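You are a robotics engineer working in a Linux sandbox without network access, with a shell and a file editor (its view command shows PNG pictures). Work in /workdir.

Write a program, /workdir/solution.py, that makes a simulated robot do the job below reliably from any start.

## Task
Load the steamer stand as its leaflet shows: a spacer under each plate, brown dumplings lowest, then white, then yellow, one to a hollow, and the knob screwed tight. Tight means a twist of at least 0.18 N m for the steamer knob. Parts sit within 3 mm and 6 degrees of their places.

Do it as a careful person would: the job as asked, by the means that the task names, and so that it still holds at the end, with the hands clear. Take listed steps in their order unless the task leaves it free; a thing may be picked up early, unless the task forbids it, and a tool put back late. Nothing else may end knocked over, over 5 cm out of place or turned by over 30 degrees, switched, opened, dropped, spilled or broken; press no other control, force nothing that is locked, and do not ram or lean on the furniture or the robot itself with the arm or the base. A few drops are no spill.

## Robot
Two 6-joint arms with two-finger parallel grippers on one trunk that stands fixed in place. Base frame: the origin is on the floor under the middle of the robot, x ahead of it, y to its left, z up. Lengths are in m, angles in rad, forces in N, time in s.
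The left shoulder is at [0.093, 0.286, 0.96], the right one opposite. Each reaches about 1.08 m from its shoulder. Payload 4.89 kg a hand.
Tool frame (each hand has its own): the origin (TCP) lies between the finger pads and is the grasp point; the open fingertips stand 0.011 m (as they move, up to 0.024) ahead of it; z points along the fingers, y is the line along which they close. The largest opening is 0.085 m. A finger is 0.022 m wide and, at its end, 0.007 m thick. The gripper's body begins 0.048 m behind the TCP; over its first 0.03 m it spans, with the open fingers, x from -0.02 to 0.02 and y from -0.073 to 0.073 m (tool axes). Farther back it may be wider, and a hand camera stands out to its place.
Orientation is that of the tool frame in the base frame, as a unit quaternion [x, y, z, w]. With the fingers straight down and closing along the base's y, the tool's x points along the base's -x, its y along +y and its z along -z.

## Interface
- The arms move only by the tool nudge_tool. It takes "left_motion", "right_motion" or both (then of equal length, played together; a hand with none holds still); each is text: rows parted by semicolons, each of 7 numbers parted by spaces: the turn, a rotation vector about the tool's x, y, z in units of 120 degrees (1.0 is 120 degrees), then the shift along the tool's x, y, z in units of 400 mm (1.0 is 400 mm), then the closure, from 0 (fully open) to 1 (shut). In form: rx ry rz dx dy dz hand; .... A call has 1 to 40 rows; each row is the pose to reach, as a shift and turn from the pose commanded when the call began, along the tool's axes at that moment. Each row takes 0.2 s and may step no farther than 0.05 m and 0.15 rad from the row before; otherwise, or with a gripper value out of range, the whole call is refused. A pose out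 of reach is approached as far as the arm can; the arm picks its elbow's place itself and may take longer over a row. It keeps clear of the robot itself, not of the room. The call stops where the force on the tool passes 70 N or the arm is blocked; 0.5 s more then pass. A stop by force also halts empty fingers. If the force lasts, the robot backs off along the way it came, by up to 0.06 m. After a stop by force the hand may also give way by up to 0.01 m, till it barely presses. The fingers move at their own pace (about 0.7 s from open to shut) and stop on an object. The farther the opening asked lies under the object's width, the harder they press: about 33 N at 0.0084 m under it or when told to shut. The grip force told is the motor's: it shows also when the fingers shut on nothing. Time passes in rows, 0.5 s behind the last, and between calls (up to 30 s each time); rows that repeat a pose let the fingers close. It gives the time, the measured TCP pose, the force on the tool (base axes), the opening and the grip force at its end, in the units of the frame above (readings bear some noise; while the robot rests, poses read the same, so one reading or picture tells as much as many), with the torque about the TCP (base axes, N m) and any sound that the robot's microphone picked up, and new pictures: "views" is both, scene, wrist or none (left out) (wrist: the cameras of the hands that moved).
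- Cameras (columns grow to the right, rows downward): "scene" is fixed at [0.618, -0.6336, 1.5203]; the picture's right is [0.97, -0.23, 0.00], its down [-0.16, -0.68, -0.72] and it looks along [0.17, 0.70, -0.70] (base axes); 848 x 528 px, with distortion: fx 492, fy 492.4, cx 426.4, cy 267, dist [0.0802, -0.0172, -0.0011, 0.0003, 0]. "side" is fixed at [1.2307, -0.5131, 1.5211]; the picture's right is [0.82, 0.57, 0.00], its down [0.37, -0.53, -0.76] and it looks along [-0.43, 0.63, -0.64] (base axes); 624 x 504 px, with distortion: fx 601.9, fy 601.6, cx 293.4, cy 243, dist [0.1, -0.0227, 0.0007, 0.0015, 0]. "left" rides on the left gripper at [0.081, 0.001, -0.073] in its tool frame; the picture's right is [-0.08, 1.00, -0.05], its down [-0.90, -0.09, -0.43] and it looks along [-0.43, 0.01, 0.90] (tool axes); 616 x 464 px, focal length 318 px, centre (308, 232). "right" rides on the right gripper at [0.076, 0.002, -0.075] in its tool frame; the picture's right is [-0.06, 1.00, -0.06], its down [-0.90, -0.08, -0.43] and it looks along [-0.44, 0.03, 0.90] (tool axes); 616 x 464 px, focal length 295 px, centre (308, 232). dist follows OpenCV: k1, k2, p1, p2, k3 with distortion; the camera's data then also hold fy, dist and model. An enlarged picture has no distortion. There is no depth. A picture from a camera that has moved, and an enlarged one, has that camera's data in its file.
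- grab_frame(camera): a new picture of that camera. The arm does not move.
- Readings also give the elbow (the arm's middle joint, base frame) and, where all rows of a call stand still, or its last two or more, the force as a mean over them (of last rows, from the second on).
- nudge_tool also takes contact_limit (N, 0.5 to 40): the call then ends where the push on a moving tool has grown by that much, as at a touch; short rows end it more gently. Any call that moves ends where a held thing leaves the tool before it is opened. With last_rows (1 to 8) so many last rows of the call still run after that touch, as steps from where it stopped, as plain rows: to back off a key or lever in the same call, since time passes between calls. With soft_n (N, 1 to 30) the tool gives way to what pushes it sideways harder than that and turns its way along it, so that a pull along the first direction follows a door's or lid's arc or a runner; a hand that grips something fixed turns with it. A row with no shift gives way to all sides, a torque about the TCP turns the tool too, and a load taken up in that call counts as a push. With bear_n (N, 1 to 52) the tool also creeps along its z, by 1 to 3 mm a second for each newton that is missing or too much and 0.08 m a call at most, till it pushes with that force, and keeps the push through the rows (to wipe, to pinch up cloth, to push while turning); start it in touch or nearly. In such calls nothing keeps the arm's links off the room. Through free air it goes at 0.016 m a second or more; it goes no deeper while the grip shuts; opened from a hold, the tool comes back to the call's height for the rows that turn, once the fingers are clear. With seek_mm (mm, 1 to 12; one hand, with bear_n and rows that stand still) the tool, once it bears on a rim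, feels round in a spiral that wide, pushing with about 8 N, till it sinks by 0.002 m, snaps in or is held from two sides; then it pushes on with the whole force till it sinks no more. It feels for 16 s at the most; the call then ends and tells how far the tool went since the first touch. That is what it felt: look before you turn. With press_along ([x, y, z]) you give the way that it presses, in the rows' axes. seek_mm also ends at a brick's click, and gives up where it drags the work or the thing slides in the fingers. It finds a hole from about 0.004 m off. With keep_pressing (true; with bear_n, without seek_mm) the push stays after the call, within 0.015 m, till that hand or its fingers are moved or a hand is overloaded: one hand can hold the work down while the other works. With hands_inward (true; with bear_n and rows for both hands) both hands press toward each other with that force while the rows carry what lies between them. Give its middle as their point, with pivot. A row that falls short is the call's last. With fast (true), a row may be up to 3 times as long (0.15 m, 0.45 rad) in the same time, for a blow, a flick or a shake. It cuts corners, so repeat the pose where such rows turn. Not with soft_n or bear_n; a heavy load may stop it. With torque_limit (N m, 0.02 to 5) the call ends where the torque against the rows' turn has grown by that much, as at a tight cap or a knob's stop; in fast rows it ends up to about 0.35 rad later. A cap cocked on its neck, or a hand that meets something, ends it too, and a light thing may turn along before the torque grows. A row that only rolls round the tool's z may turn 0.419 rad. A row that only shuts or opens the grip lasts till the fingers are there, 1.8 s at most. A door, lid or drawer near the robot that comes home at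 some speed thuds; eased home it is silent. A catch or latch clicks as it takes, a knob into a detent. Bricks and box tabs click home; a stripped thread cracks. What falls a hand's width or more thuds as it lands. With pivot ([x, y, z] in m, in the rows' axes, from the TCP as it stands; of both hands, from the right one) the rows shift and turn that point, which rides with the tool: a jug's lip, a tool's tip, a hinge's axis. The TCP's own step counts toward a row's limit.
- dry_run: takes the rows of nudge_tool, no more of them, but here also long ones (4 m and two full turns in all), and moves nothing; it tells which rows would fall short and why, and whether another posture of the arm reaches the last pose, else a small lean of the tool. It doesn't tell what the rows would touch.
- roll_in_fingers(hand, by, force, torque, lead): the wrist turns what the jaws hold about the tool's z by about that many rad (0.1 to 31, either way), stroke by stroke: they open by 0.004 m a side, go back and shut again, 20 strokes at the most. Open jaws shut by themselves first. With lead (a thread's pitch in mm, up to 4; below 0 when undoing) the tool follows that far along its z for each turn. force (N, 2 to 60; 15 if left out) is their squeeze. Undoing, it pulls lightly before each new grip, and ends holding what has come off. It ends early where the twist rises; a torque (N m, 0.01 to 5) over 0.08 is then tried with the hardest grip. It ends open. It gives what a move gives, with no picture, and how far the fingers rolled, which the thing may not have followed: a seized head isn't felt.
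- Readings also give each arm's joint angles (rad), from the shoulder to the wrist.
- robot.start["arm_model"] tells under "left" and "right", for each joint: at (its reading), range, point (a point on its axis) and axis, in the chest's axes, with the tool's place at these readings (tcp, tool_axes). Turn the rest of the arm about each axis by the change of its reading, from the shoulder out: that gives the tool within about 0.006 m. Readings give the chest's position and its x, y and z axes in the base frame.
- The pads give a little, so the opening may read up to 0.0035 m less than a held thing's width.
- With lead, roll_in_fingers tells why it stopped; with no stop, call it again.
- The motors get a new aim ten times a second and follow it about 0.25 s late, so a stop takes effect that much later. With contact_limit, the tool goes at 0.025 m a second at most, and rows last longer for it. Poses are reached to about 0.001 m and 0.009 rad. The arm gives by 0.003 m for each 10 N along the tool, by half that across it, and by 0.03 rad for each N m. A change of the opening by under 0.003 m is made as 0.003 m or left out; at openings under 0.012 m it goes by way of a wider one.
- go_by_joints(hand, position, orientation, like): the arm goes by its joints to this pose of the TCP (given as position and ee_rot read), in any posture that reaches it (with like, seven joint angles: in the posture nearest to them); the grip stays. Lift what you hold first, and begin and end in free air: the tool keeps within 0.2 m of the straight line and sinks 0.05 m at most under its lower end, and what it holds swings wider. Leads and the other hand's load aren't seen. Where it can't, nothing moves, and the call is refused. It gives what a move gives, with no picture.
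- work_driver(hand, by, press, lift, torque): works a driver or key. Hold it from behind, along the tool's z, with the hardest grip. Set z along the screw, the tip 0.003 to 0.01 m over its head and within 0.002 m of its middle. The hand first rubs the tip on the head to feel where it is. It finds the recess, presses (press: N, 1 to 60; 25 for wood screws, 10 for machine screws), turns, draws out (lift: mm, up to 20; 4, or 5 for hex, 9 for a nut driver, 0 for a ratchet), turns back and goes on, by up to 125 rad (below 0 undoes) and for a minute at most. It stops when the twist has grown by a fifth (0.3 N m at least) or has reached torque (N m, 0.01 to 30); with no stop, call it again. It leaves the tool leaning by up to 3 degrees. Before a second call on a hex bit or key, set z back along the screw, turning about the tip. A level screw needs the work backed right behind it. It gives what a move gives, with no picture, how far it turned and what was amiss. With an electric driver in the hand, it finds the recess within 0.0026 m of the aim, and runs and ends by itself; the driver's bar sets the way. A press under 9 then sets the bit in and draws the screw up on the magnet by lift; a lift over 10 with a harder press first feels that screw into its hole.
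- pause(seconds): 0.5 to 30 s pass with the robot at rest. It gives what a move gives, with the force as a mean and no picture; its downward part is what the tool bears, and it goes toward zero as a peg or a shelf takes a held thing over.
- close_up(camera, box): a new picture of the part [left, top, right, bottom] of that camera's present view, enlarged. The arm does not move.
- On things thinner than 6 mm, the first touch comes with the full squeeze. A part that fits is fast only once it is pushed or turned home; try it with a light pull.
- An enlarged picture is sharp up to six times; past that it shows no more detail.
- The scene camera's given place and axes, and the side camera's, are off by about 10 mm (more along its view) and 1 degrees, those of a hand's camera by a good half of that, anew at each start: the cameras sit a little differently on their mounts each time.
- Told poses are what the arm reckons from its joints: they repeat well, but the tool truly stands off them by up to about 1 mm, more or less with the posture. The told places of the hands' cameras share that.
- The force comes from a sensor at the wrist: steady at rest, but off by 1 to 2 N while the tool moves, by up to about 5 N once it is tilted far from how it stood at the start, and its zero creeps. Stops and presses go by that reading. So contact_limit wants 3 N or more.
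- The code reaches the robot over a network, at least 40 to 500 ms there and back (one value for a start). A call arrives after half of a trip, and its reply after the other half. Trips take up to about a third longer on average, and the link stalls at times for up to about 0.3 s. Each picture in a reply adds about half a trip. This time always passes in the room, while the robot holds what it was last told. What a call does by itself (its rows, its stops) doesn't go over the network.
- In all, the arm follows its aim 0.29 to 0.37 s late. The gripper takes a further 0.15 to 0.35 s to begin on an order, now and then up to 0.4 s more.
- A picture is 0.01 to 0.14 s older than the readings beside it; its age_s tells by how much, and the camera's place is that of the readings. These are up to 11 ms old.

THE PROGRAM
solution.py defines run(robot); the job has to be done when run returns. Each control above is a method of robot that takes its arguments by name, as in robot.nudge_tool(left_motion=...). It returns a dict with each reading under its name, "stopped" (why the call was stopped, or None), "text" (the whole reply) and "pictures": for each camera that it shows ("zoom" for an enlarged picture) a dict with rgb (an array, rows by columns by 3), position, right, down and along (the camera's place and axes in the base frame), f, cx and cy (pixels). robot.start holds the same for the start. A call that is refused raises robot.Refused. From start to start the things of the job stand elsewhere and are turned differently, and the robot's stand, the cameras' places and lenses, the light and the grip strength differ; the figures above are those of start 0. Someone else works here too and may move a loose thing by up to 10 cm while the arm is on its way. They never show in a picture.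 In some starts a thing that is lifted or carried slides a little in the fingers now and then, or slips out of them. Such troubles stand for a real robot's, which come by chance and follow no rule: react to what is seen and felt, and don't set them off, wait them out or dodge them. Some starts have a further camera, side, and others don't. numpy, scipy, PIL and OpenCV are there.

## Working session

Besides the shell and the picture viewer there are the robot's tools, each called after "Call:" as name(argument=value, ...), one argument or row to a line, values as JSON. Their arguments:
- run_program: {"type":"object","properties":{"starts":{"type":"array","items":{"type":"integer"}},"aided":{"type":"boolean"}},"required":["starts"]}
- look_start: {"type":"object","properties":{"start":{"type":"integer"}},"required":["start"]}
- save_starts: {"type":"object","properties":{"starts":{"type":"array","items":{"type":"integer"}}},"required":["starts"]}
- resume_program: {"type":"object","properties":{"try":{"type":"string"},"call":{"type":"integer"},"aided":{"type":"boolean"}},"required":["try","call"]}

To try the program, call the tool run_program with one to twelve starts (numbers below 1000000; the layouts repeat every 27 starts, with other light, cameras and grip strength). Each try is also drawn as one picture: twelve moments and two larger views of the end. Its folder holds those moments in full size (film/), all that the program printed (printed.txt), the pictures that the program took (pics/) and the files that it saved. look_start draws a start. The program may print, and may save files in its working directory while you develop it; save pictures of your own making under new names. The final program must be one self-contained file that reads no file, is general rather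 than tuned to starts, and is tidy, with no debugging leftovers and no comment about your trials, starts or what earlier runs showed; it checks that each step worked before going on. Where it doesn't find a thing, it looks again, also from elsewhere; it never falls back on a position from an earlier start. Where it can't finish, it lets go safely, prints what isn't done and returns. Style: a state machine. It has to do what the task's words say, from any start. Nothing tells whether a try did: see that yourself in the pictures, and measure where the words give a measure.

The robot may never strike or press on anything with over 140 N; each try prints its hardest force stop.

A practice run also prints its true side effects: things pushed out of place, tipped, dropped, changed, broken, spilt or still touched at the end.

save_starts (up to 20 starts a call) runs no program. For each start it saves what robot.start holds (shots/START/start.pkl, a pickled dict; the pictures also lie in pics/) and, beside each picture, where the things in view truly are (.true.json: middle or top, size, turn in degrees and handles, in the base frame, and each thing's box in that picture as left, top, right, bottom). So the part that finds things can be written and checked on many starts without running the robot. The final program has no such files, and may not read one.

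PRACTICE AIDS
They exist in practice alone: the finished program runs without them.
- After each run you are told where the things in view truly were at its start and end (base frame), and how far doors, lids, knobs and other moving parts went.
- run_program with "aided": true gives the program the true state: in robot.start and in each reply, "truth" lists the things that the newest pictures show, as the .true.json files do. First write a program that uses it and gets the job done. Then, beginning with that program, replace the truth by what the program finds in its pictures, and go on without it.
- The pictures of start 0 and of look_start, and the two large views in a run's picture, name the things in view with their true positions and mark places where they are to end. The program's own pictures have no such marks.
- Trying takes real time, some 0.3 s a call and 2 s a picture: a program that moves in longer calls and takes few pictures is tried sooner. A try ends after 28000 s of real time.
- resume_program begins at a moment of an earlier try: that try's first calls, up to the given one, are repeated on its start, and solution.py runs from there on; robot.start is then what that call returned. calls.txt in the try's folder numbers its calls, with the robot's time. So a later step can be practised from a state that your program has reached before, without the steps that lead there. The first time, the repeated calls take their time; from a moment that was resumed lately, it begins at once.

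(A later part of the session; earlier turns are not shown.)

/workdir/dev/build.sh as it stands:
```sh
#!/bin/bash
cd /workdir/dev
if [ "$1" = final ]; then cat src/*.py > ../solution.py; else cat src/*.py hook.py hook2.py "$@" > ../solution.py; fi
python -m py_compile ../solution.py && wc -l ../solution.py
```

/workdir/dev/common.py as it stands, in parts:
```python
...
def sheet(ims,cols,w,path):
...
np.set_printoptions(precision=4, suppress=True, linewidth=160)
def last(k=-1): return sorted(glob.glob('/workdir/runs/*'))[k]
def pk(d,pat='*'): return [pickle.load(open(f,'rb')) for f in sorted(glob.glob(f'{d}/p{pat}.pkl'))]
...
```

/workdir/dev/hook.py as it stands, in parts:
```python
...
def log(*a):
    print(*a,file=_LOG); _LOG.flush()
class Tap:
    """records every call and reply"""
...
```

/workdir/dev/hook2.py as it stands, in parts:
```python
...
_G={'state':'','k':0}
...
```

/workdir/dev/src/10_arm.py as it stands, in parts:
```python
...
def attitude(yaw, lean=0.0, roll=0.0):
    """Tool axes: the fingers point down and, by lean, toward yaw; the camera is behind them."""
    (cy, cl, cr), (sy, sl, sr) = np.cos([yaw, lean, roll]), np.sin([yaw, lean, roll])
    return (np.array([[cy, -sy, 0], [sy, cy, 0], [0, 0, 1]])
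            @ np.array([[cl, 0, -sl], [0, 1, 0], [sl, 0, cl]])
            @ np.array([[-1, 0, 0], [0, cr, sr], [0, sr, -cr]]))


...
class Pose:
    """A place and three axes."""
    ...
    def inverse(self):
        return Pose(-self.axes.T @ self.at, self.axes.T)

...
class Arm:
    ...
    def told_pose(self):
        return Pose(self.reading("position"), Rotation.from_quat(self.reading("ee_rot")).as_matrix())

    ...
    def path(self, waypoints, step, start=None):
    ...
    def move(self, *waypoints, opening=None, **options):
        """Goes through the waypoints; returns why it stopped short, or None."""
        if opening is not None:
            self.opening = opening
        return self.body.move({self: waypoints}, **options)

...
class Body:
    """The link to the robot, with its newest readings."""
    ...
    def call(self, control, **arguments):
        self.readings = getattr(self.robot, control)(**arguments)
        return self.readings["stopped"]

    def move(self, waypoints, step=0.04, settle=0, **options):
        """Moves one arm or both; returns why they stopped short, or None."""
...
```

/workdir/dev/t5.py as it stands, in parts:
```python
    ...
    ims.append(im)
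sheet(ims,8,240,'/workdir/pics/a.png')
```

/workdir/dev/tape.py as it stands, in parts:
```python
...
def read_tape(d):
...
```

Call:
run_program(
  starts=[15,17,24],
  aided=true,
)

```text
start 15: the program ran to its end; ended at 144 s after 88 calls; force stops 0; side effects: none; picture: runs/009_start15/film.png
truly, at the start (base frame, m): steamer stand middle [0.934, 0.034, 0.842], turned 108.0 degrees; spacer tube middle [0.644, -0.183, 0.76], turned -10.0 degrees; steamer plate middle [0.741, 0.174, 0.763], turned -31.0 degrees; jaggery dumpling middle [0.779, -0.21, 0.763], turned -62.0 degrees; jaggery dumpling middle [0.871, -0.368, 0.763], turned 148.0 degrees; jaggery dumpling middle [0.852, -0.187, 0.763], turned 93.0 degrees; jaggery dumpling middle [0.805, -0.307, 0.763], turned 9.0 degrees; spacer tube middle [0.887, -0.081, 0.76], turned 153.0 degrees; steamer plate middle [0.718, 0.354, 0.763], turned -43.0 degrees; rice dumpling middle [0.922, -0.141, 0.768], turned -36.0 degrees; rice dumpling middle [0.856, -0.25, 0.768], turned -28.0 degrees; rice dumpling middle [0.785, -0.26, 0.768], turned -24.0 degrees; rice dumpling middle [0.803, -0.353, 0.768], turned -105.0 degrees; spacer tube middle [1.092, -0.262, 0.76], turned -27.0 degrees; steamer plate middle [0.878, 0.275, 0.763], turned -28.0 degrees; saffron dumpling middle [0.864, -0.307, 0.77], turned -19.0 degrees
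truly, at the end (base frame, m): steamer stand middle [0.8, -0.029, 0.842], turned 106.0 degrees; spacer tube middle [0.004, -0.169, 0.055], turned 120.0 degrees; steamer plate middle [0.741, 0.174, 0.763], turned -31.0 degrees; jaggery dumpling middle [0.779, -0.21, 0.763], turned -62.0 degrees; jaggery dumpling middle [0.871, -0.368, 0.763], turned 148.0 degrees; jaggery dumpling middle [0.852, -0.187, 0.763], turned 93.0 degrees; jaggery dumpling middle [0.805, -0.307, 0.763], turned 9.0 degrees; spacer tube middle [0.887, -0.081, 0.76], turned 153.0 degrees; steamer plate middle [0.718, 0.354, 0.763], turned -43.0 degrees; rice dumpling middle [0.922, -0.141, 0.768], turned -36.0 degrees; rice dumpling middle [0.856, -0.25, 0.768], turned -28.0 degrees; rice dumpling middle [0.785, -0.26, 0.768], turned -24.0 degrees; rice dumpling middle [0.803, -0.353, 0.768], turned -105.0 degrees; spacer tube middle [1.092, -0.262, 0.76], turned -27.0 degrees; steamer plate middle [0.878, 0.275, 0.763], turned -28.0 degrees; saffron dumpling middle [0.864, -0.307, 0.77], turned -19.0 degrees
lower: the spacer did not go down (stopped in row 4 (right hand): the force on the tool changed by as much as was asked; the commanded pose now lies on the row's line, as far along as the tool got)
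left to load: 19

start 17: the program ran to its end; ended at 143 s after 85 calls; force stops 0; side effects: ds spacer2 on the floor; picture: runs/009_start17/film.png
truly, at the start (base frame, m): steamer stand middle [0.856, -0.047, 0.844], turned -160.0 degrees; spacer tube middle [0.732, -0.323, 0.762], turned -93.0 degrees; steamer plate middle [0.722, 0.156, 0.765], turned -54.0 degrees; jaggery dumpling middle [0.83, -0.247, 0.765], turned -104.0 degrees; jaggery dumpling middle [0.825, -0.429, 0.765], turned -18.0 degrees; jaggery dumpling middle [0.896, -0.364, 0.765], turned 60.0 degrees; jaggery dumpling middle [0.96, -0.376, 0.765], turned -173.0 degrees; spacer tube middle [1.013, -0.057, 0.762], turned -47.0 degrees; steamer plate middle [0.721, 0.362, 0.765], turned -11.0 degrees; rice dumpling middle [0.886, -0.224, 0.769], turned 66.0 degrees; rice dumpling middle [0.949, -0.422, 0.769], turned -178.0 degrees; rice dumpling middle [0.832, -0.366, 0.769], turned 9.0 degrees; rice dumpling middle [0.941, -0.272, 0.769], turned 100.0 degrees; spacer tube middle [0.713, -0.26, 0.762], turned -14.0 degrees; steamer plate middle [0.918, 0.218, 0.765], turned -15.0 degrees; saffron dumpling middle [0.827, -0.311, 0.772], turned -61.0 degrees
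truly, at the end (base frame, m): steamer stand middle [0.8, -0.045, 0.844], turned -160.0 degrees; spacer tube middle [0.732, -0.323, 0.762], turned -93.0 degrees; steamer plate middle [0.722, 0.156, 0.765], turned -54.0 degrees; jaggery dumpling middle [0.83, -0.247, 0.765], turned -104.0 degrees; jaggery dumpling middle [0.825, -0.429, 0.765], turned -18.0 degrees; jaggery dumpling middle [0.896, -0.364, 0.765], turned 60.0 degrees; jaggery dumpling middle [0.96, -0.376, 0.765], turned -173.0 degrees; spacer tube middle [1.013, -0.057, 0.762], turned -47.0 degrees; steamer plate middle [0.721, 0.362, 0.765], turned -11.0 degrees; rice dumpling middle [0.886, -0.224, 0.769], turned 66.0 degrees; rice dumpling middle [0.949, -0.422, 0.769], turned -178.0 degrees; rice dumpling middle [0.832, -0.366, 0.769], turned 9.0 degrees; rice dumpling middle [0.941, -0.272, 0.769], turned 100.0 degrees; spacer tube middle [-0.073, -0.633, 0.042], turned -63.0 degrees; steamer plate middle [0.918, 0.218, 0.765], turned -15.0 degrees; saffron dumpling middle [0.827, -0.311, 0.772], turned -61.0 degrees
lower: the spacer did not go down (stopped in row 7 (right hand): the force on the tool changed by as much as was asked; the commanded pose now lies on the row's line, as far along as the tool got)
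left to load: 19

start 24: the program ran to its end; ended at 136 s after 86 calls; force stops 0; side effects: ds spacer0 on the floor; picture: runs/009_start24/film.png
truly, at the start (base frame, m): steamer stand middle [0.857, -0.073, 0.829], turned 170.0 degrees; spacer tube middle [0.741, -0.046, 0.747], turned 175.0 degrees; steamer plate middle [0.699, 0.138, 0.75], turned -59.0 degrees; jaggery dumpling middle [0.883, -0.397, 0.75], turned -36.0 degrees; jaggery dumpling middle [0.858, -0.26, 0.75], turned -1.0 degrees; jaggery dumpling middle [0.912, -0.254, 0.75], turned 52.0 degrees; jaggery dumpling middle [0.922, -0.2, 0.75], turned -113.0 degrees; spacer tube middle [0.695, -0.246, 0.747], turned 77.0 degrees; steamer plate middle [0.699, 0.404, 0.75], turned 5.0 degrees; rice dumpling middle [0.977, -0.245, 0.754], turned 95.0 degrees; rice dumpling middle [0.987, -0.397, 0.754], turned 17.0 degrees; rice dumpling middle [0.937, -0.304, 0.754], turned -98.0 degrees; rice dumpling middle [0.936, -0.367, 0.754], turned 79.0 degrees; spacer tube middle [1.01, -0.456, 0.747], turned 158.0 degrees; steamer plate middle [0.957, 0.241, 0.75], turned 144.0 degrees; saffron dumpling middle [0.979, -0.176, 0.757], turned 138.0 degrees
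truly, at the end (base frame, m): steamer stand middle [0.725, -0.15, 0.829], turned 172.0 degrees; spacer tube middle [0.838, -1.107, 0.011], turned -127.0 degrees; steamer plate middle [0.699, 0.138, 0.75], turned -59.0 degrees; jaggery dumpling middle [0.883, -0.397, 0.75], turned -36.0 degrees; jaggery dumpling middle [0.858, -0.26, 0.75], turned -1.0 degrees; jaggery dumpling middle [0.912, -0.254, 0.75], turned 52.0 degrees; jaggery dumpling middle [0.922, -0.2, 0.75], turned -113.0 degrees; spacer tube middle [0.695, -0.246, 0.747], turned 77.0 degrees; steamer plate middle [0.699, 0.404, 0.75], turned 5.0 degrees; rice dumpling middle [0.977, -0.245, 0.754], turned 95.0 degrees; rice dumpling middle [0.987, -0.397, 0.754], turned 17.0 degrees; rice dumpling middle [0.937, -0.304, 0.754], turned -98.0 degrees; rice dumpling middle [0.936, -0.367, 0.754], turned 79.0 degrees; spacer tube middle [1.01, -0.456, 0.747], turned 158.0 degrees; steamer plate middle [0.957, 0.241, 0.75], turned 144.0 degrees; saffron dumpling middle [0.979, -0.176, 0.757], turned 138.0 degrees
lower: the spacer did not go down (stopped in row 8 (right hand): the force on the tool changed by as much as was asked; the commanded pose now lies on the row's line, as far along as the tool got)
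left to load: 19
```

```bash
cd /workdir/runs; for s in 15 17 24; do sed -n '/^PLAN/,$p' 009_start$s/log.txt | cut -c1-190 | head -$([ $s = 15 ] && echo 60 || echo 60) | ([ $s = 15 ] && cat || grep -v '^[A-Z]'); echo; done
cat > /workdir/dev/show.py <<'E'
import sys; sys.path.insert(0,'/workdir/dev')
from common import *
fs=[f for p in sys.argv[1:] for f in sorted(glob.glob('/workdir/runs/'+p))]; ims=[]
for f in fs:
    im=cv2.imread(f); 
    if im.shape[:2]==(308,308): parts=[im]
    elif im.shape[:2]==(308,616): parts=[im[:,:308].copy(),im[:,308:].copy()]
    else: parts=[im]
    cv2.putText(parts[0],f.split('/')[3].split('start')[-1]+' '+os.path.basename(f)[:-4],(3,16),0,0.55,(0,255,255),1); ims+=parts
n=len(ims); c=min(n,6 if n<=24 else 8); sheet(ims,c,min(ims[0].shape[1],1850//c),'/workdir/pics/a.png')
E
python /workdir/dev/show.py '009_start15/f02[3-9]*' '009_start15/f03*' '009_start17/f03*' '009_start24/f03*'
```

```text
PLAN  #33 t=33.8
   left stand [0.934 0.034 0.841] att [-20.  28.   0.] aside [ 0.8   -0.03   0.748] cpu 2.7
APPROACH  #33 t=33.8
  fit23 stand q=0.79 at [0.9344 0.0342 0.8414] moved [0.2 0.  0. ] tilt 0.0 truth: d=[ 0.4  0.2 -0.6] tilt=0
GRASP  #41 t=74.9
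  fit24 stand q=0.81 at [0.9346 0.0341 0.8414] moved [ 0.1 -0.1  0. ] tilt 0.0 truth: d=[ 0.6  0.1 -0.6] tilt=0
  fit25 stand q=0.77 at [0.934  0.0348 0.8707] moved [-0.2  0.   0.1] tilt 0.4 truth: d=[ 0.  -0.2 -0.3] tilt=0
   gap 7.7 squeeze 21.6 force [ 0.1  1.9 -6.5] att [-20.2  27.8   0. ]
CARRY  #50 t=84.1
  fit26 stand q=0.76 at [ 0.7979 -0.0299  0.8864] moved [-2.1 -0.4 -0.3] tilt 1.3 truth: d=[-0.1  0.1  0.4] tilt=1
   gap 7.7 squeeze 21.8 force [-0.1  1.9 -6.4] att [-20.2  29.    0. ]
LOWER  #56 t=90.3
   gap 7.7 squeeze 22.0 force [-0.1  2.4 -5.6] att [-20.5  28.8   0.5]
RELEASE  #57 t=92.8
INSPECT  #59 t=95.4
  fit27 stand q=0.78 at [ 0.8003 -0.0283  0.8414] moved [0.3 1.7 0. ] tilt 0.0 truth: d=[ 0.3  0.7 -0.6] tilt=0
PLAN  #61 t=95.4
   right spacer [ 0.644 -0.183  0.759] att [10. 40.  0.] load cpu 3.6
APPROACH  #61 t=95.4
  fit28 spacer q=0.80 at [ 0.6444 -0.1829  0.7595] moved [ 0.3 -0.1  0. ] tilt 0.0 truth: d=[ 0.4  0.1 -0.5] tilt=0
GRASP  #69 t=115.9
  fit29 spacer q=0.60 at [ 0.6462 -0.1821  0.7595] moved [1.8 0.8 0. ] tilt 0.0 truth: d=[ 2.2  0.9 -0.5] tilt=0
  fit30 spacer q=0.39 at [ 0.644  -0.1833  0.7882] moved [-1.7  0.1 -0.5] tilt 5.3 truth: d=[ 0.  -0.3 -0.8] tilt=0
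   gap 18.5 squeeze 21.7 force [-1.5 -1.9 -0.5] att [ 9.9 39.9  0.3]
CARRY  #78 t=125.3
  fit31 spacer q=0.39 at [ 0.8001 -0.0275  0.9558] moved [-0.5  0.1  0.5] tilt 2.3 truth: d=[ 0.1  0.5 -0.2] tilt=5
   gap 18.5 squeeze 21.1 force [-1.7 -1.6 -0.8] att [24.4 42.8  0.3]
LOWER  #84 t=133.2
   #86 nudge_tool t=136.9: stopped in row 4 (right hand): the force on the tool changed by as much as was asked
  !! Setback("the spacer did not go down (stopped in row 4 (right hand): the force on the tool changed by as much as was asked; the commanded pose now lies on the row's line, as far along as
RECOVER  #86 t=136.9
WITHDRAW  #86 t=136.9
   #88 nudge_tool t=143.7: heard: thud, thud

   right stand [ 0.856 -0.046  0.844] att [20. 15.  0.] aside [ 0.8   -0.045  0.749] cpu 2.4
  fit23 stand q=0.76 at [ 0.8563 -0.0461  0.8441] moved [ 0.2 -0.   0. ] tilt 0.0 truth: d=[0.3 0.9 0.1] tilt=0
  fit24 stand q=0.80 at [ 0.8563 -0.0458  0.8441] moved [0.  0.3 0. ] tilt 0.0 truth: d=[0.3 1.2 0.1] tilt=0
  fit25 stand q=0.74 at [ 0.8551 -0.0455  0.8746] moved [ 0.   0.4 -0.2] tilt 0.7 truth: d=[ 0.1  0.5 -0.4] tilt=0
   gap 8.1 squeeze 38.2 force [ 0.9  0.2 -9.6] att [19.7 15.   0.4]
  fit26 stand q=0.75 at [ 0.7998 -0.0455  0.8887] moved [-0.6 -0.2  0.1] tilt 0.1 truth: d=[-0.2  0.5 -0.3] tilt=0
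   gap 8.1 squeeze 38.6 force [ 0.9 -0.1 -9.2] att [20.9 14.9 -0.7]
   gap 8.1 squeeze 39.0 force [ 0.5  0.4 -8.9] att [20.3 14.9 -0.2]
  fit27 stand q=0.74 at [ 0.8006 -0.0448  0.8441] moved [0.6 0.2 0. ] tilt 0.0 truth: d=[0.6 0.2 0.1] tilt=0
   right spacer [ 0.714 -0.259  0.761] att [-0. 40.  0.] load cpu 2.4
  fit28 spacer q=0.42 at [ 0.7122 -0.2599  0.7612] moved [-1.5 -0.4  0. ] tilt 0.0 truth: d=[-0.8  0.1 -0.8] tilt=0
  fit29 spacer q=0.85 at [ 0.7143 -0.2596  0.7612] moved [2.1 0.3 0. ] tilt 0.0 truth: d=[ 1.3  0.4 -0.8] tilt=0
  fit30 spacer q=0.39 at [ 0.7076 -0.2594  0.7931] moved [-5.5  0.5  1.7] tilt 8.6 truth: d=[-4.4  0.6  1.1] tilt=1
   gap 19.3 squeeze 39.0 force [ 1.6 -0.8 -3.8] att [-0.1 39.8  0.1]
  fit31 spacer q=0.27 at [ 0.8087 -0.043   0.9574] moved [ 7.2  1.7 -2. ] tilt 13.1 truth: d=[ 2.7  2.  -2.6] tilt=8
   gap 19.3 squeeze 38.5 force [ 1.9 -1.  -4.1] att [15.2 61.8 -0.5]
   #83 nudge_tool t=136.5: stopped in row 7 (right hand): the force on the tool changed by as much as was asked
  !! Setback("the spacer did not go down (stopped in row 7 (right hand): the force on the tool changed by as much as was asked; the commanded pose now lies on the row's line, as far along as
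   #85 nudge_tool t=143.4: heard: thud, thud, thud, thud

   right stand [ 0.857 -0.073  0.828] att [10. -0.  0.] aside [ 0.725 -0.15   0.734] cpu 2.0
  fit23 stand q=0.80 at [ 0.8568 -0.073   0.8284] moved [-0.2  0.1  0. ] tilt 0.0 truth: d=[-0.2 -0.  -0.6] tilt=0
  fit24 stand q=0.82 at [ 0.8572 -0.0733  0.8284] moved [ 0.4 -0.2  0. ] tilt 0.0 truth: d=[ 0.2 -0.3 -0.6] tilt=0
  fit25 stand q=0.70 at [ 0.8557 -0.0731  0.8588] moved [-1.4  0.   0.3] tilt 0.1 truth: d=[-0.3 -0.1 -0.2] tilt=0
   gap 8.0 squeeze 35.2 force [ 0.3 -0.1 -8.5] att [ 9.9  0.1 -0.1]
  fit26 stand q=0.71 at [ 0.7239 -0.1519  0.8748] moved [-1.2 -1.   0.2] tilt 1.4 truth: d=[-0.1 -0.9 -0.2] tilt=2
   gap 8.0 squeeze 34.6 force [ 0.3 -0.3 -7.8] att [ 9.8  1.7 -0.1]
   gap 8.0 squeeze 35.3 force [-0.3 -0.7 -5. ] att [ 9.9  1.1 -0.3]
  fit27 stand q=0.76 at [ 0.7247 -0.1502  0.8284] moved [-0.3 -0.2  0. ] tilt 0.0 truth: d=[-0.3 -0.2 -0.6] tilt=0
   right spacer [ 0.741 -0.047  0.746] att [20. 40.  0.] load cpu 2.7
  fit28 spacer q=0.48 at [ 0.7406 -0.0464  0.7462] moved [0.1 0.4 0. ] tilt 0.0 truth: d=[-0.4 -0.4 -0.8] tilt=0
  fit29 spacer q=0.75 at [ 0.741  -0.0461  0.7462] moved [0.4 0.3 0. ] tilt 0.0 truth: d=[ 0.  -0.1 -0.8] tilt=0
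  fit30 spacer q=0.42 at [ 0.7401 -0.046   0.7765] moved [-0.6 -0.8  0.1] tilt 2.7 truth: d=[ 0.1 -0.  -0.5] tilt=1
   gap 18.4 squeeze 35.1 force [1.8 1.1 0. ] att [20.4 39.9 -0.1]
  fit31 spacer q=0.42 at [ 0.7243 -0.1496  0.9435] moved [0.  0.2 0.2] tilt 0.2 truth: d=[-0.7  0.4 -0.5] tilt=2
   gap 18.4 squeeze 34.6 force [1.5 1.1 0.3] att [ 4.6 42.6  0. ]
   #84 nudge_tool t=129.6: stopped in row 8 (right hand): the force on the tool changed by as much as was asked
  !! Setback("the spacer did not go down (stopped in row 8 (right hand): the force on the tool changed by as much as was asked; the commanded pose now lies on the row's line, as far along as
   #86 nudge_tool t=135.9: heard: thud, thud, thud, thud
```

View /workdir/pics/a.png

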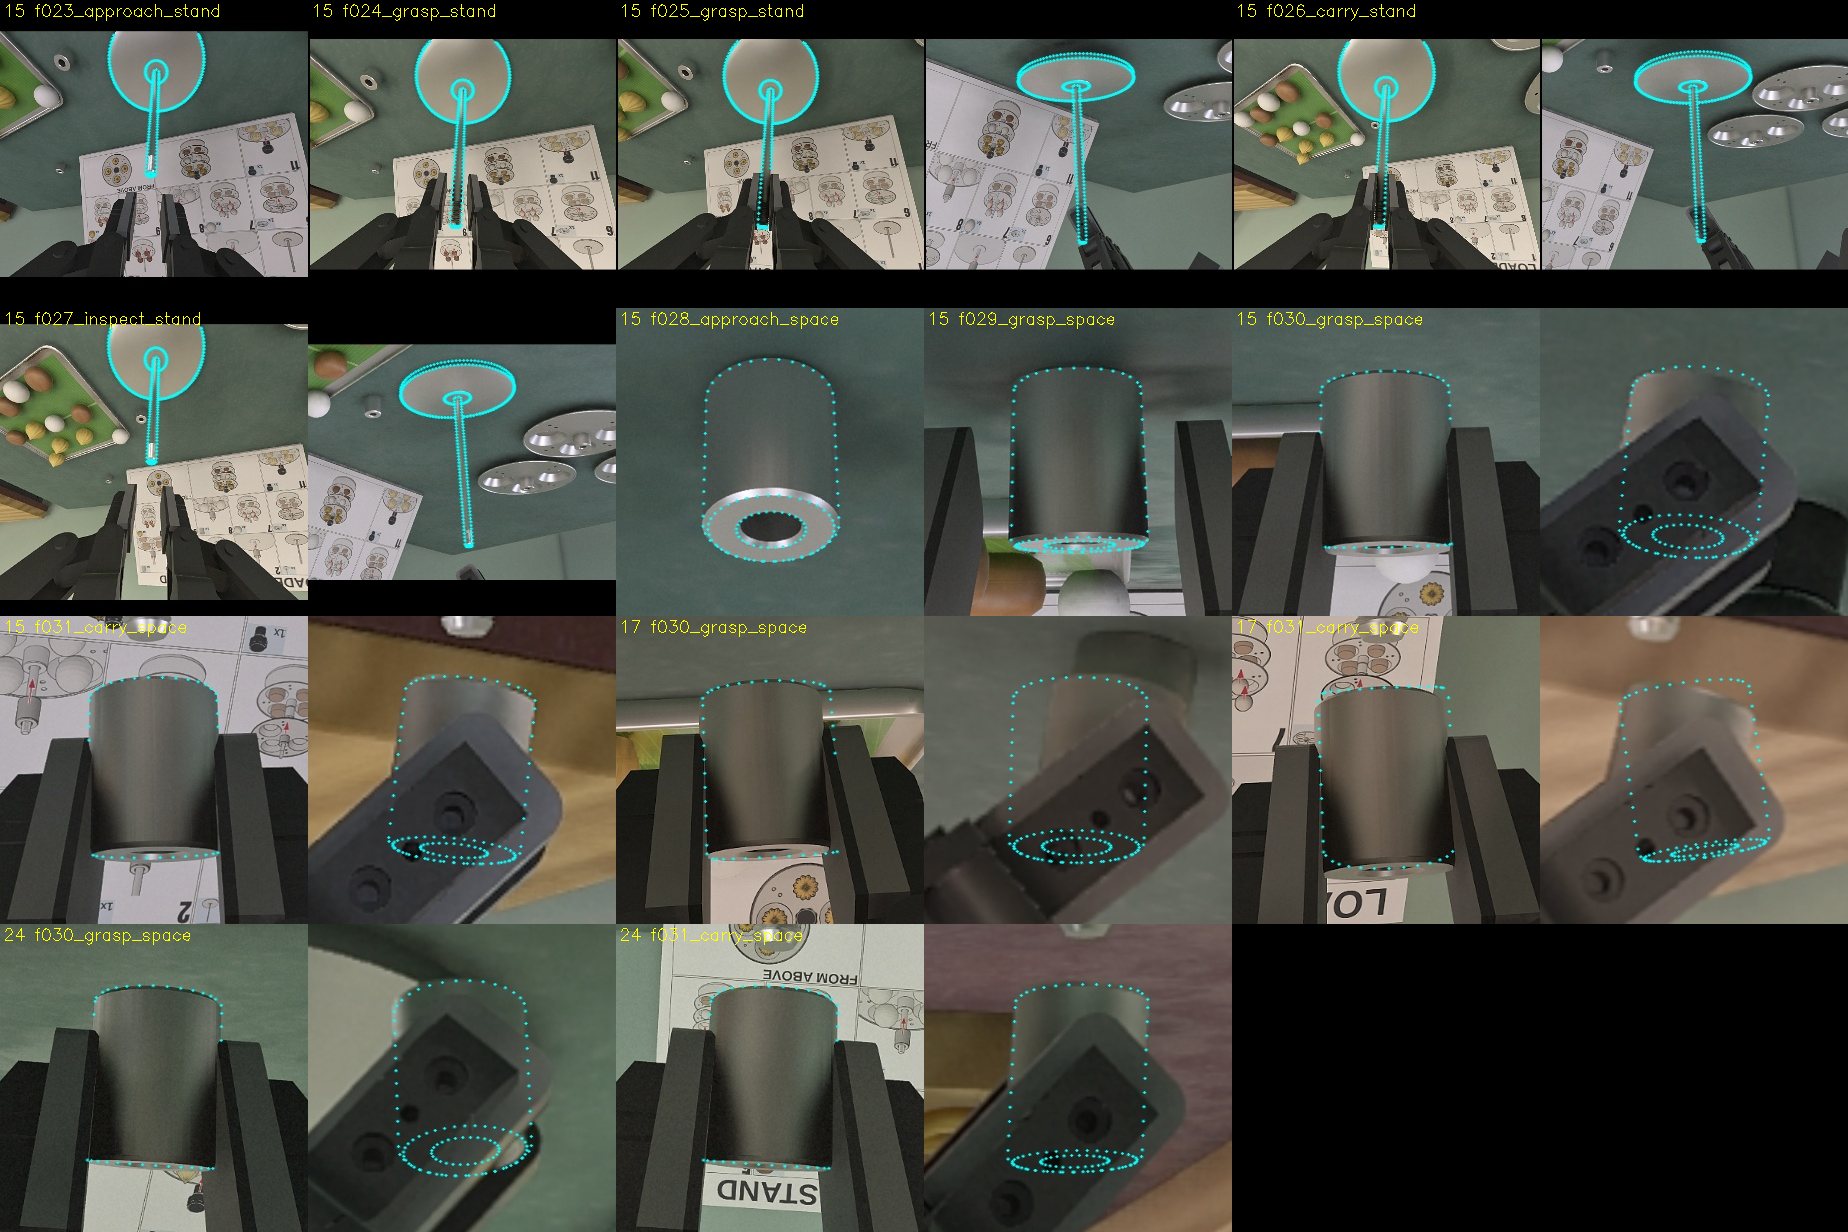

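```bash
cd /workdir/dev; cat > tp.py <<'E'
import sys
from tape import *
d,h,a,b=sys.argv[1:5]; T=read_tape(glob.glob('/workdir/runs/'+d)[0])
for n,name,kw,r in T:
    if int(a)<=n<=int(b) and h+'_position' in r: print(n,name[:5],{k:(v if 'motion' not in k else v.count(';')+1) for k,v in kw.items()},r['time_s'],r[h+'_position'],r.get(h+'_mean force',r[h+'_ft_force']),r[h+'_ft_torque'],r[h+'_finger_gap'],r[h+'_finger_force'])
E
python tp.py 009_start15 right 72 86; python tp.py 009_start24 right 76 84
```

```text
72 nudge {'right_motion': 2} 120.4 [0.6373, -0.1846, 0.7775] [-2.0, -2.2, 0.4] [0.21, -0.17, 0.16] 0.0301 0.0
73 nudge {'right_motion': 2} 121.5 [0.6371, -0.1845, 0.7786] [-2.0, -2.3, -0.1] [0.23, -0.23, 0.17] 0.0301 0.0
74 nudge {'right_motion': 2} 122.6 [0.6376, -0.1835, 0.7787] [-2.4, -2.1, 0.1] [0.21, -0.28, 0.13] 0.0301 0.1
75 nudge {'right_motion': 1} 123.9 [0.6376, -0.1835, 0.7787] [-2.13, -1.96, 0.16] [0.2, -0.26, 0.13] 0.0185 22.1
76 nudge {'right_motion': 4} 125.3 [0.6371, -0.1849, 0.808] [-1.5, -1.9, -0.5] [0.18, -0.19, 0.11] 0.0185 21.7
79 nudge {'right_motion': 15} 129.3 [0.7925, -0.0318, 0.9746] [-2.3, -1.5, -0.5] [0.13, -0.2, 0.05] 0.0185 21.8
82 nudge {'right_motion': 2} 131.0 [0.7934, -0.0329, 0.9737] [-1.9, -1.6, -0.9] [0.18, -0.25, 0.06] 0.0185 22.1
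83 nudge {'right_motion': 2} 132.1 [0.7938, -0.0321, 0.9751] [-1.6, -1.6, -1.1] [0.17, -0.24, 0.06] 0.0185 22.2
84 nudge {'right_motion': 2} 133.2 [0.7929, -0.0315, 0.9737] [-1.7, -1.6, -0.8] [0.15, -0.21, 0.08] 0.0185 21.1
85 nudge {'right_motion': 9, 'contact_limit': 4} 135.6 [0.7934, -0.0331, 0.956] [-2.0, -1.5, -0.5] [0.17, -0.2, 0.06] 0.0185 21.5
86 nudge {'right_motion': 33, 'contact_limit': 5} 136.9 [0.7936, -0.0328, 0.9495] [-2.3, -1.5, -1.4] [0.18, -0.32, 0.05] 0.0185 21.5
77 nudge {'right_motion': 12} 121.2 [0.7148, -0.1512, 0.9598] [1.8, 1.0, 0.8] [-0.14, 0.29, -0.08] 0.0184 34.9
80 nudge {'right_motion': 2} 122.5 [0.715, -0.1514, 0.9585] [1.9, 1.0, 0.5] [-0.16, 0.27, -0.07] 0.0184 34.4
81 nudge {'right_motion': 2} 123.7 [0.7159, -0.152, 0.9596] [2.1, 0.9, 0.3] [-0.13, 0.27, -0.07] 0.0184 35.2
82 nudge {'right_motion': 2} 124.8 [0.7149, -0.1521, 0.9596] [1.5, 1.1, 0.3] [-0.14, 0.21, -0.11] 0.0184 34.6
83 nudge {'right_motion': 10, 'contact_limit': 4} 127.5 [0.7152, -0.1512, 0.9401] [2.2, 0.9, 1.2] [-0.12, 0.37, -0.06] 0.0184 35.3
84 nudge {'right_motion': 33, 'contact_limit': 5} 129.6 [0.715, -0.1513, 0.9112] [1.7, 0.9, 0.0] [-0.12, 0.28, -0.06] 0.0184 34.7
```

```bash
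cd /workdir/dev; cat > e6.py <<'E'

def run(robot):
    robot=_G['tap']=Tap(robot); body=Body(robot); a=body.right
    a.move(Pose([0.75,-0.2,1.05],attitude(0.3,0.7)),settle=2); p0=a.told_pose()
    for name,d,n,kw in [('tiny',0.00002,1,{}),('0.3mm',0.0003,1,{}),('1mm',0.001,1,{}),('1mm x3',0.001,3,{}),('20mm',0.02,2,{}),('5mm contact',0.005,2,dict(contact_limit=10))]:
        out=[]
        for k in range(14):
            robot_d=d*(1 if k%2==0 else -1)
            body.call('nudge_tool',right_motion='; '.join(['0 0 0 %.7f 0 0 0'%(robot_d/0.4)]*n),**kw)
            q=p0.inverse()@a.told_pose(); out.append(np.r_[(q.at-(d*(k%2==0),0,0))*1e3,Rotation.from_matrix(q.axes).as_rotvec()*1e3])
        log(name); log(np.round(np.array(out).T,1))
E
./build.sh e6.py
```

```text
1538 ../solution.py
```

Call:
run_program(
  starts=[15],
  aided=true,
)

```text
start 15: the program ran to its end; ended at 87 s after 85 calls; force stops 0; side effects: none; picture: runs/010_start15/film.png
truly, at the start (base frame, m): steamer stand middle [0.934, 0.034, 0.842], turned 108.0 degrees; spacer tube middle [0.644, -0.183, 0.76], turned -10.0 degrees; steamer plate middle [0.741, 0.174, 0.763], turned -31.0 degrees; jaggery dumpling middle [0.779, -0.21, 0.763], turned -62.0 degrees; jaggery dumpling middle [0.871, -0.368, 0.763], turned 148.0 degrees; jaggery dumpling middle [0.852, -0.187, 0.763], turned 93.0 degrees; jaggery dumpling middle [0.805, -0.307, 0.763], turned 9.0 degrees; spacer tube middle [0.887, -0.081, 0.76], turned 153.0 degrees; steamer plate middle [0.718, 0.354, 0.763], turned -43.0 degrees; rice dumpling middle [0.922, -0.141, 0.768], turned -36.0 degrees; rice dumpling middle [0.856, -0.25, 0.768], turned -28.0 degrees; rice dumpling middle [0.785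, -0.26, 0.768], turned -24.0 degrees; rice dumpling middle [0.803, -0.353, 0.768], turned -105.0 degrees; spacer tube middle [1.092, -0.262, 0.76], turned -27.0 degrees; steamer plate middle [0.878, 0.275, 0.763], turned -28.0 degrees; saffron dumpling middle [0.864, -0.307, 0.77], turned -19.0 degrees
truly, at the end (base frame, m): steamer stand middle [0.934, 0.034, 0.842], turned 108.0 degrees; spacer tube middle [0.644, -0.183, 0.76], turned -10.0 degrees; steamer plate middle [0.741, 0.174, 0.763], turned -31.0 degrees; jaggery dumpling middle [0.779, -0.21, 0.763], turned -62.0 degrees; jaggery dumpling middle [0.871, -0.368, 0.763], turned 148.0 degrees; jaggery dumpling middle [0.852, -0.187, 0.763], turned 93.0 degrees; jaggery dumpling middle [0.805, -0.307, 0.763], turned 9.0 degrees; spacer tube middle [0.887, -0.081, 0.76], turned 153.0 degrees; steamer plate middle [0.718, 0.354, 0.763], turned -43.0 degrees; rice dumpling middle [0.922, -0.141, 0.768], turned -36.0 degrees; rice dumpling middle [0.856, -0.25, 0.768], turned -28.0 degrees; rice dumpling middle [0.785, -0.26, 0.768], turned -24.0 degrees; rice dumpling middle [0.803, -0.353, 0.768], turned -105.0 degrees; spacer tube middle [1.092, -0.262, 0.76], turned -27.0 degrees; steamer plate middle [0.878, 0.275, 0.763], turned -28.0 degrees; saffron dumpling middle [0.864, -0.307, 0.77], turned -19.0 degrees
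```

```bash
cat /workdir/runs/010_start15/log.txt
```

```text
tiny
[[ 0.1  0.1  0.1  0.1  0.1  0.1  0.1  0.1  0.1  0.1  0.1  0.1  0.1  0.1]
 [ 0.   0.   0.   0.   0.   0.   0.   0.   0.   0.   0.   0.   0.   0. ]
 [-0.1 -0.1 -0.1 -0.1 -0.1 -0.1 -0.1 -0.1 -0.1 -0.1 -0.1 -0.1 -0.1 -0.1]
 [ 0.   0.   0.   0.   0.   0.   0.   0.   0.   0.   0.   0.   0.   0. ]
 [ 0.   0.   0.   0.   0.   0.   0.   0.   0.   0.   0.   0.   0.   0. ]
 [ 0.   0.   0.   0.   0.   0.   0.   0.   0.   0.   0.   0.   0.   0. ]]
0.3mm
[[-0.2  0.1 -0.2  0.1 -0.2  0.1 -0.2  0.1 -0.2  0.1 -0.2  0.1 -0.2  0.1]
 [ 0.   0.   0.   0.   0.   0.   0.   0.   0.   0.   0.   0.   0.   0. ]
 [-0.1 -0.1 -0.1 -0.1 -0.1 -0.1 -0.1 -0.1 -0.1 -0.1 -0.1 -0.1 -0.1 -0.1]
 [ 0.   0.   0.   0.   0.   0.   0.   0.   0.   0.   0.   0.   0.   0. ]
 [ 0.   0.   0.   0.   0.   0.   0.   0.   0.   0.   0.   0.   0.   0. ]
 [ 0.   0.   0.   0.   0.   0.   0.   0.   0.   0.   0.   0.   0.   0. ]]
1mm
[[ 0.9  0.4  0.3  0.1  0.3  0.3  0.2  0.3  0.3  0.3  0.3  0.1  0.3  0.4]
 [-0.2 -0.  -0.5 -0.1 -0.4  0.1 -0.2 -0.1 -0.3 -0.1 -0.2  0.  -0.1 -0. ]
 [ 0.  -0.  -0.8  0.1 -1.   0.  -0.6 -0.1 -0.9 -0.  -1.   0.1 -0.7  0.1]
 [ 0.   0.   0.   0.   0.   0.   0.   0.   0.   0.   0.   0.   0.   0. ]
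 [ 0.   0.   0.   0.   0.   0.   0.   0.   0.   0.   0.   0.   0.   0. ]
 [ 0.   0.   0.   0.   0.   0.   0.   0.   0.   0.   0.   0.   0.   0. ]]
1mm x3
[[ 0.3  0.3  0.4  0.2  0.3  0.4  0.4  0.3  0.4  0.4  0.4  0.2  0.3  0.2]
 [-0.3  0.  -0.4 -0.  -0.3  0.1 -0.3 -0.1 -0.3  0.1 -0.3 -0.2 -0.2  0.1]
 [-0.9  0.2 -0.6  0.4 -0.9  0.  -0.7 -0.  -0.6  0.2 -0.8  0.1 -0.6  0.2]
 [ 0.   0.   0.   0.   0.   0.   0.   0.   0.   0.   0.   0.   0.   0. ]
 [ 0.   0.   0.   0.   0.   0.   0.   0.   0.   0.   0.   0.   0.   0. ]
 [ 0.   0.   0.   0.   0.   0.   0.   0.   0.   0.   0.   0.   0.   0. ]]
20mm
[[-0.2  0.8  0.   0.8  0.1  0.6  0.5  0.4  0.3  0.3  0.2  1.1  0.3  0.8]
 [-0.2 -0.3 -0.  -0.1 -0.1  0.4  0.1  0.1 -0.2  0.2 -0.2  0.1  0.2  0.2]
 [-0.6 -0.2 -0.6  0.  -0.3 -0.5 -0.4 -0.2 -0.4 -0.1 -0.9  0.1 -0.3 -0.4]
 [ 0.3  1.9  0.3  0.   0.3  0.   2.8  0.   0.3  0.   2.8  0.   2.1  0. ]
 [-1.9  0.3 -1.9  0.  -1.9  0.  -1.7  0.  -1.9  0.  -1.7  0.  -1.6  0. ]
 [-0.1 -0.7 -0.1  0.  -0.1  0.   1.1  0.  -0.1  0.   1.1  0.  -0.8  0. ]]
5mm contact
[[ 0.7  0.4  0.8  0.7  0.3  0.4 -0.1  0.4  0.8  0.8  0.3  0.8 -0.1  0.7]
 [ 0.4 -0.1  0.3 -0.2  0.2 -0.1  0.  -0.1  0.1 -0.2 -0.4  0.1 -0.4 -0. ]
 [-0.3 -0.4 -0.3 -0.4 -0.5 -0.6 -0.5 -0.5 -0.3 -0.5  0.  -0.6  0.1 -0.5]
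 [ 0.   0.   0.   0.   0.   0.   0.   0.   0.   0.   0.   0.   0.   0. ]
 [ 0.   0.   0.   0.   0.   0.   0.   0.   0.   0.   0.   0.   0.   0. ]
 [ 0.   0.   0.   0.   0.   0.   0.   0.   0.   0.   0.   0.   0.   0. ]]
```

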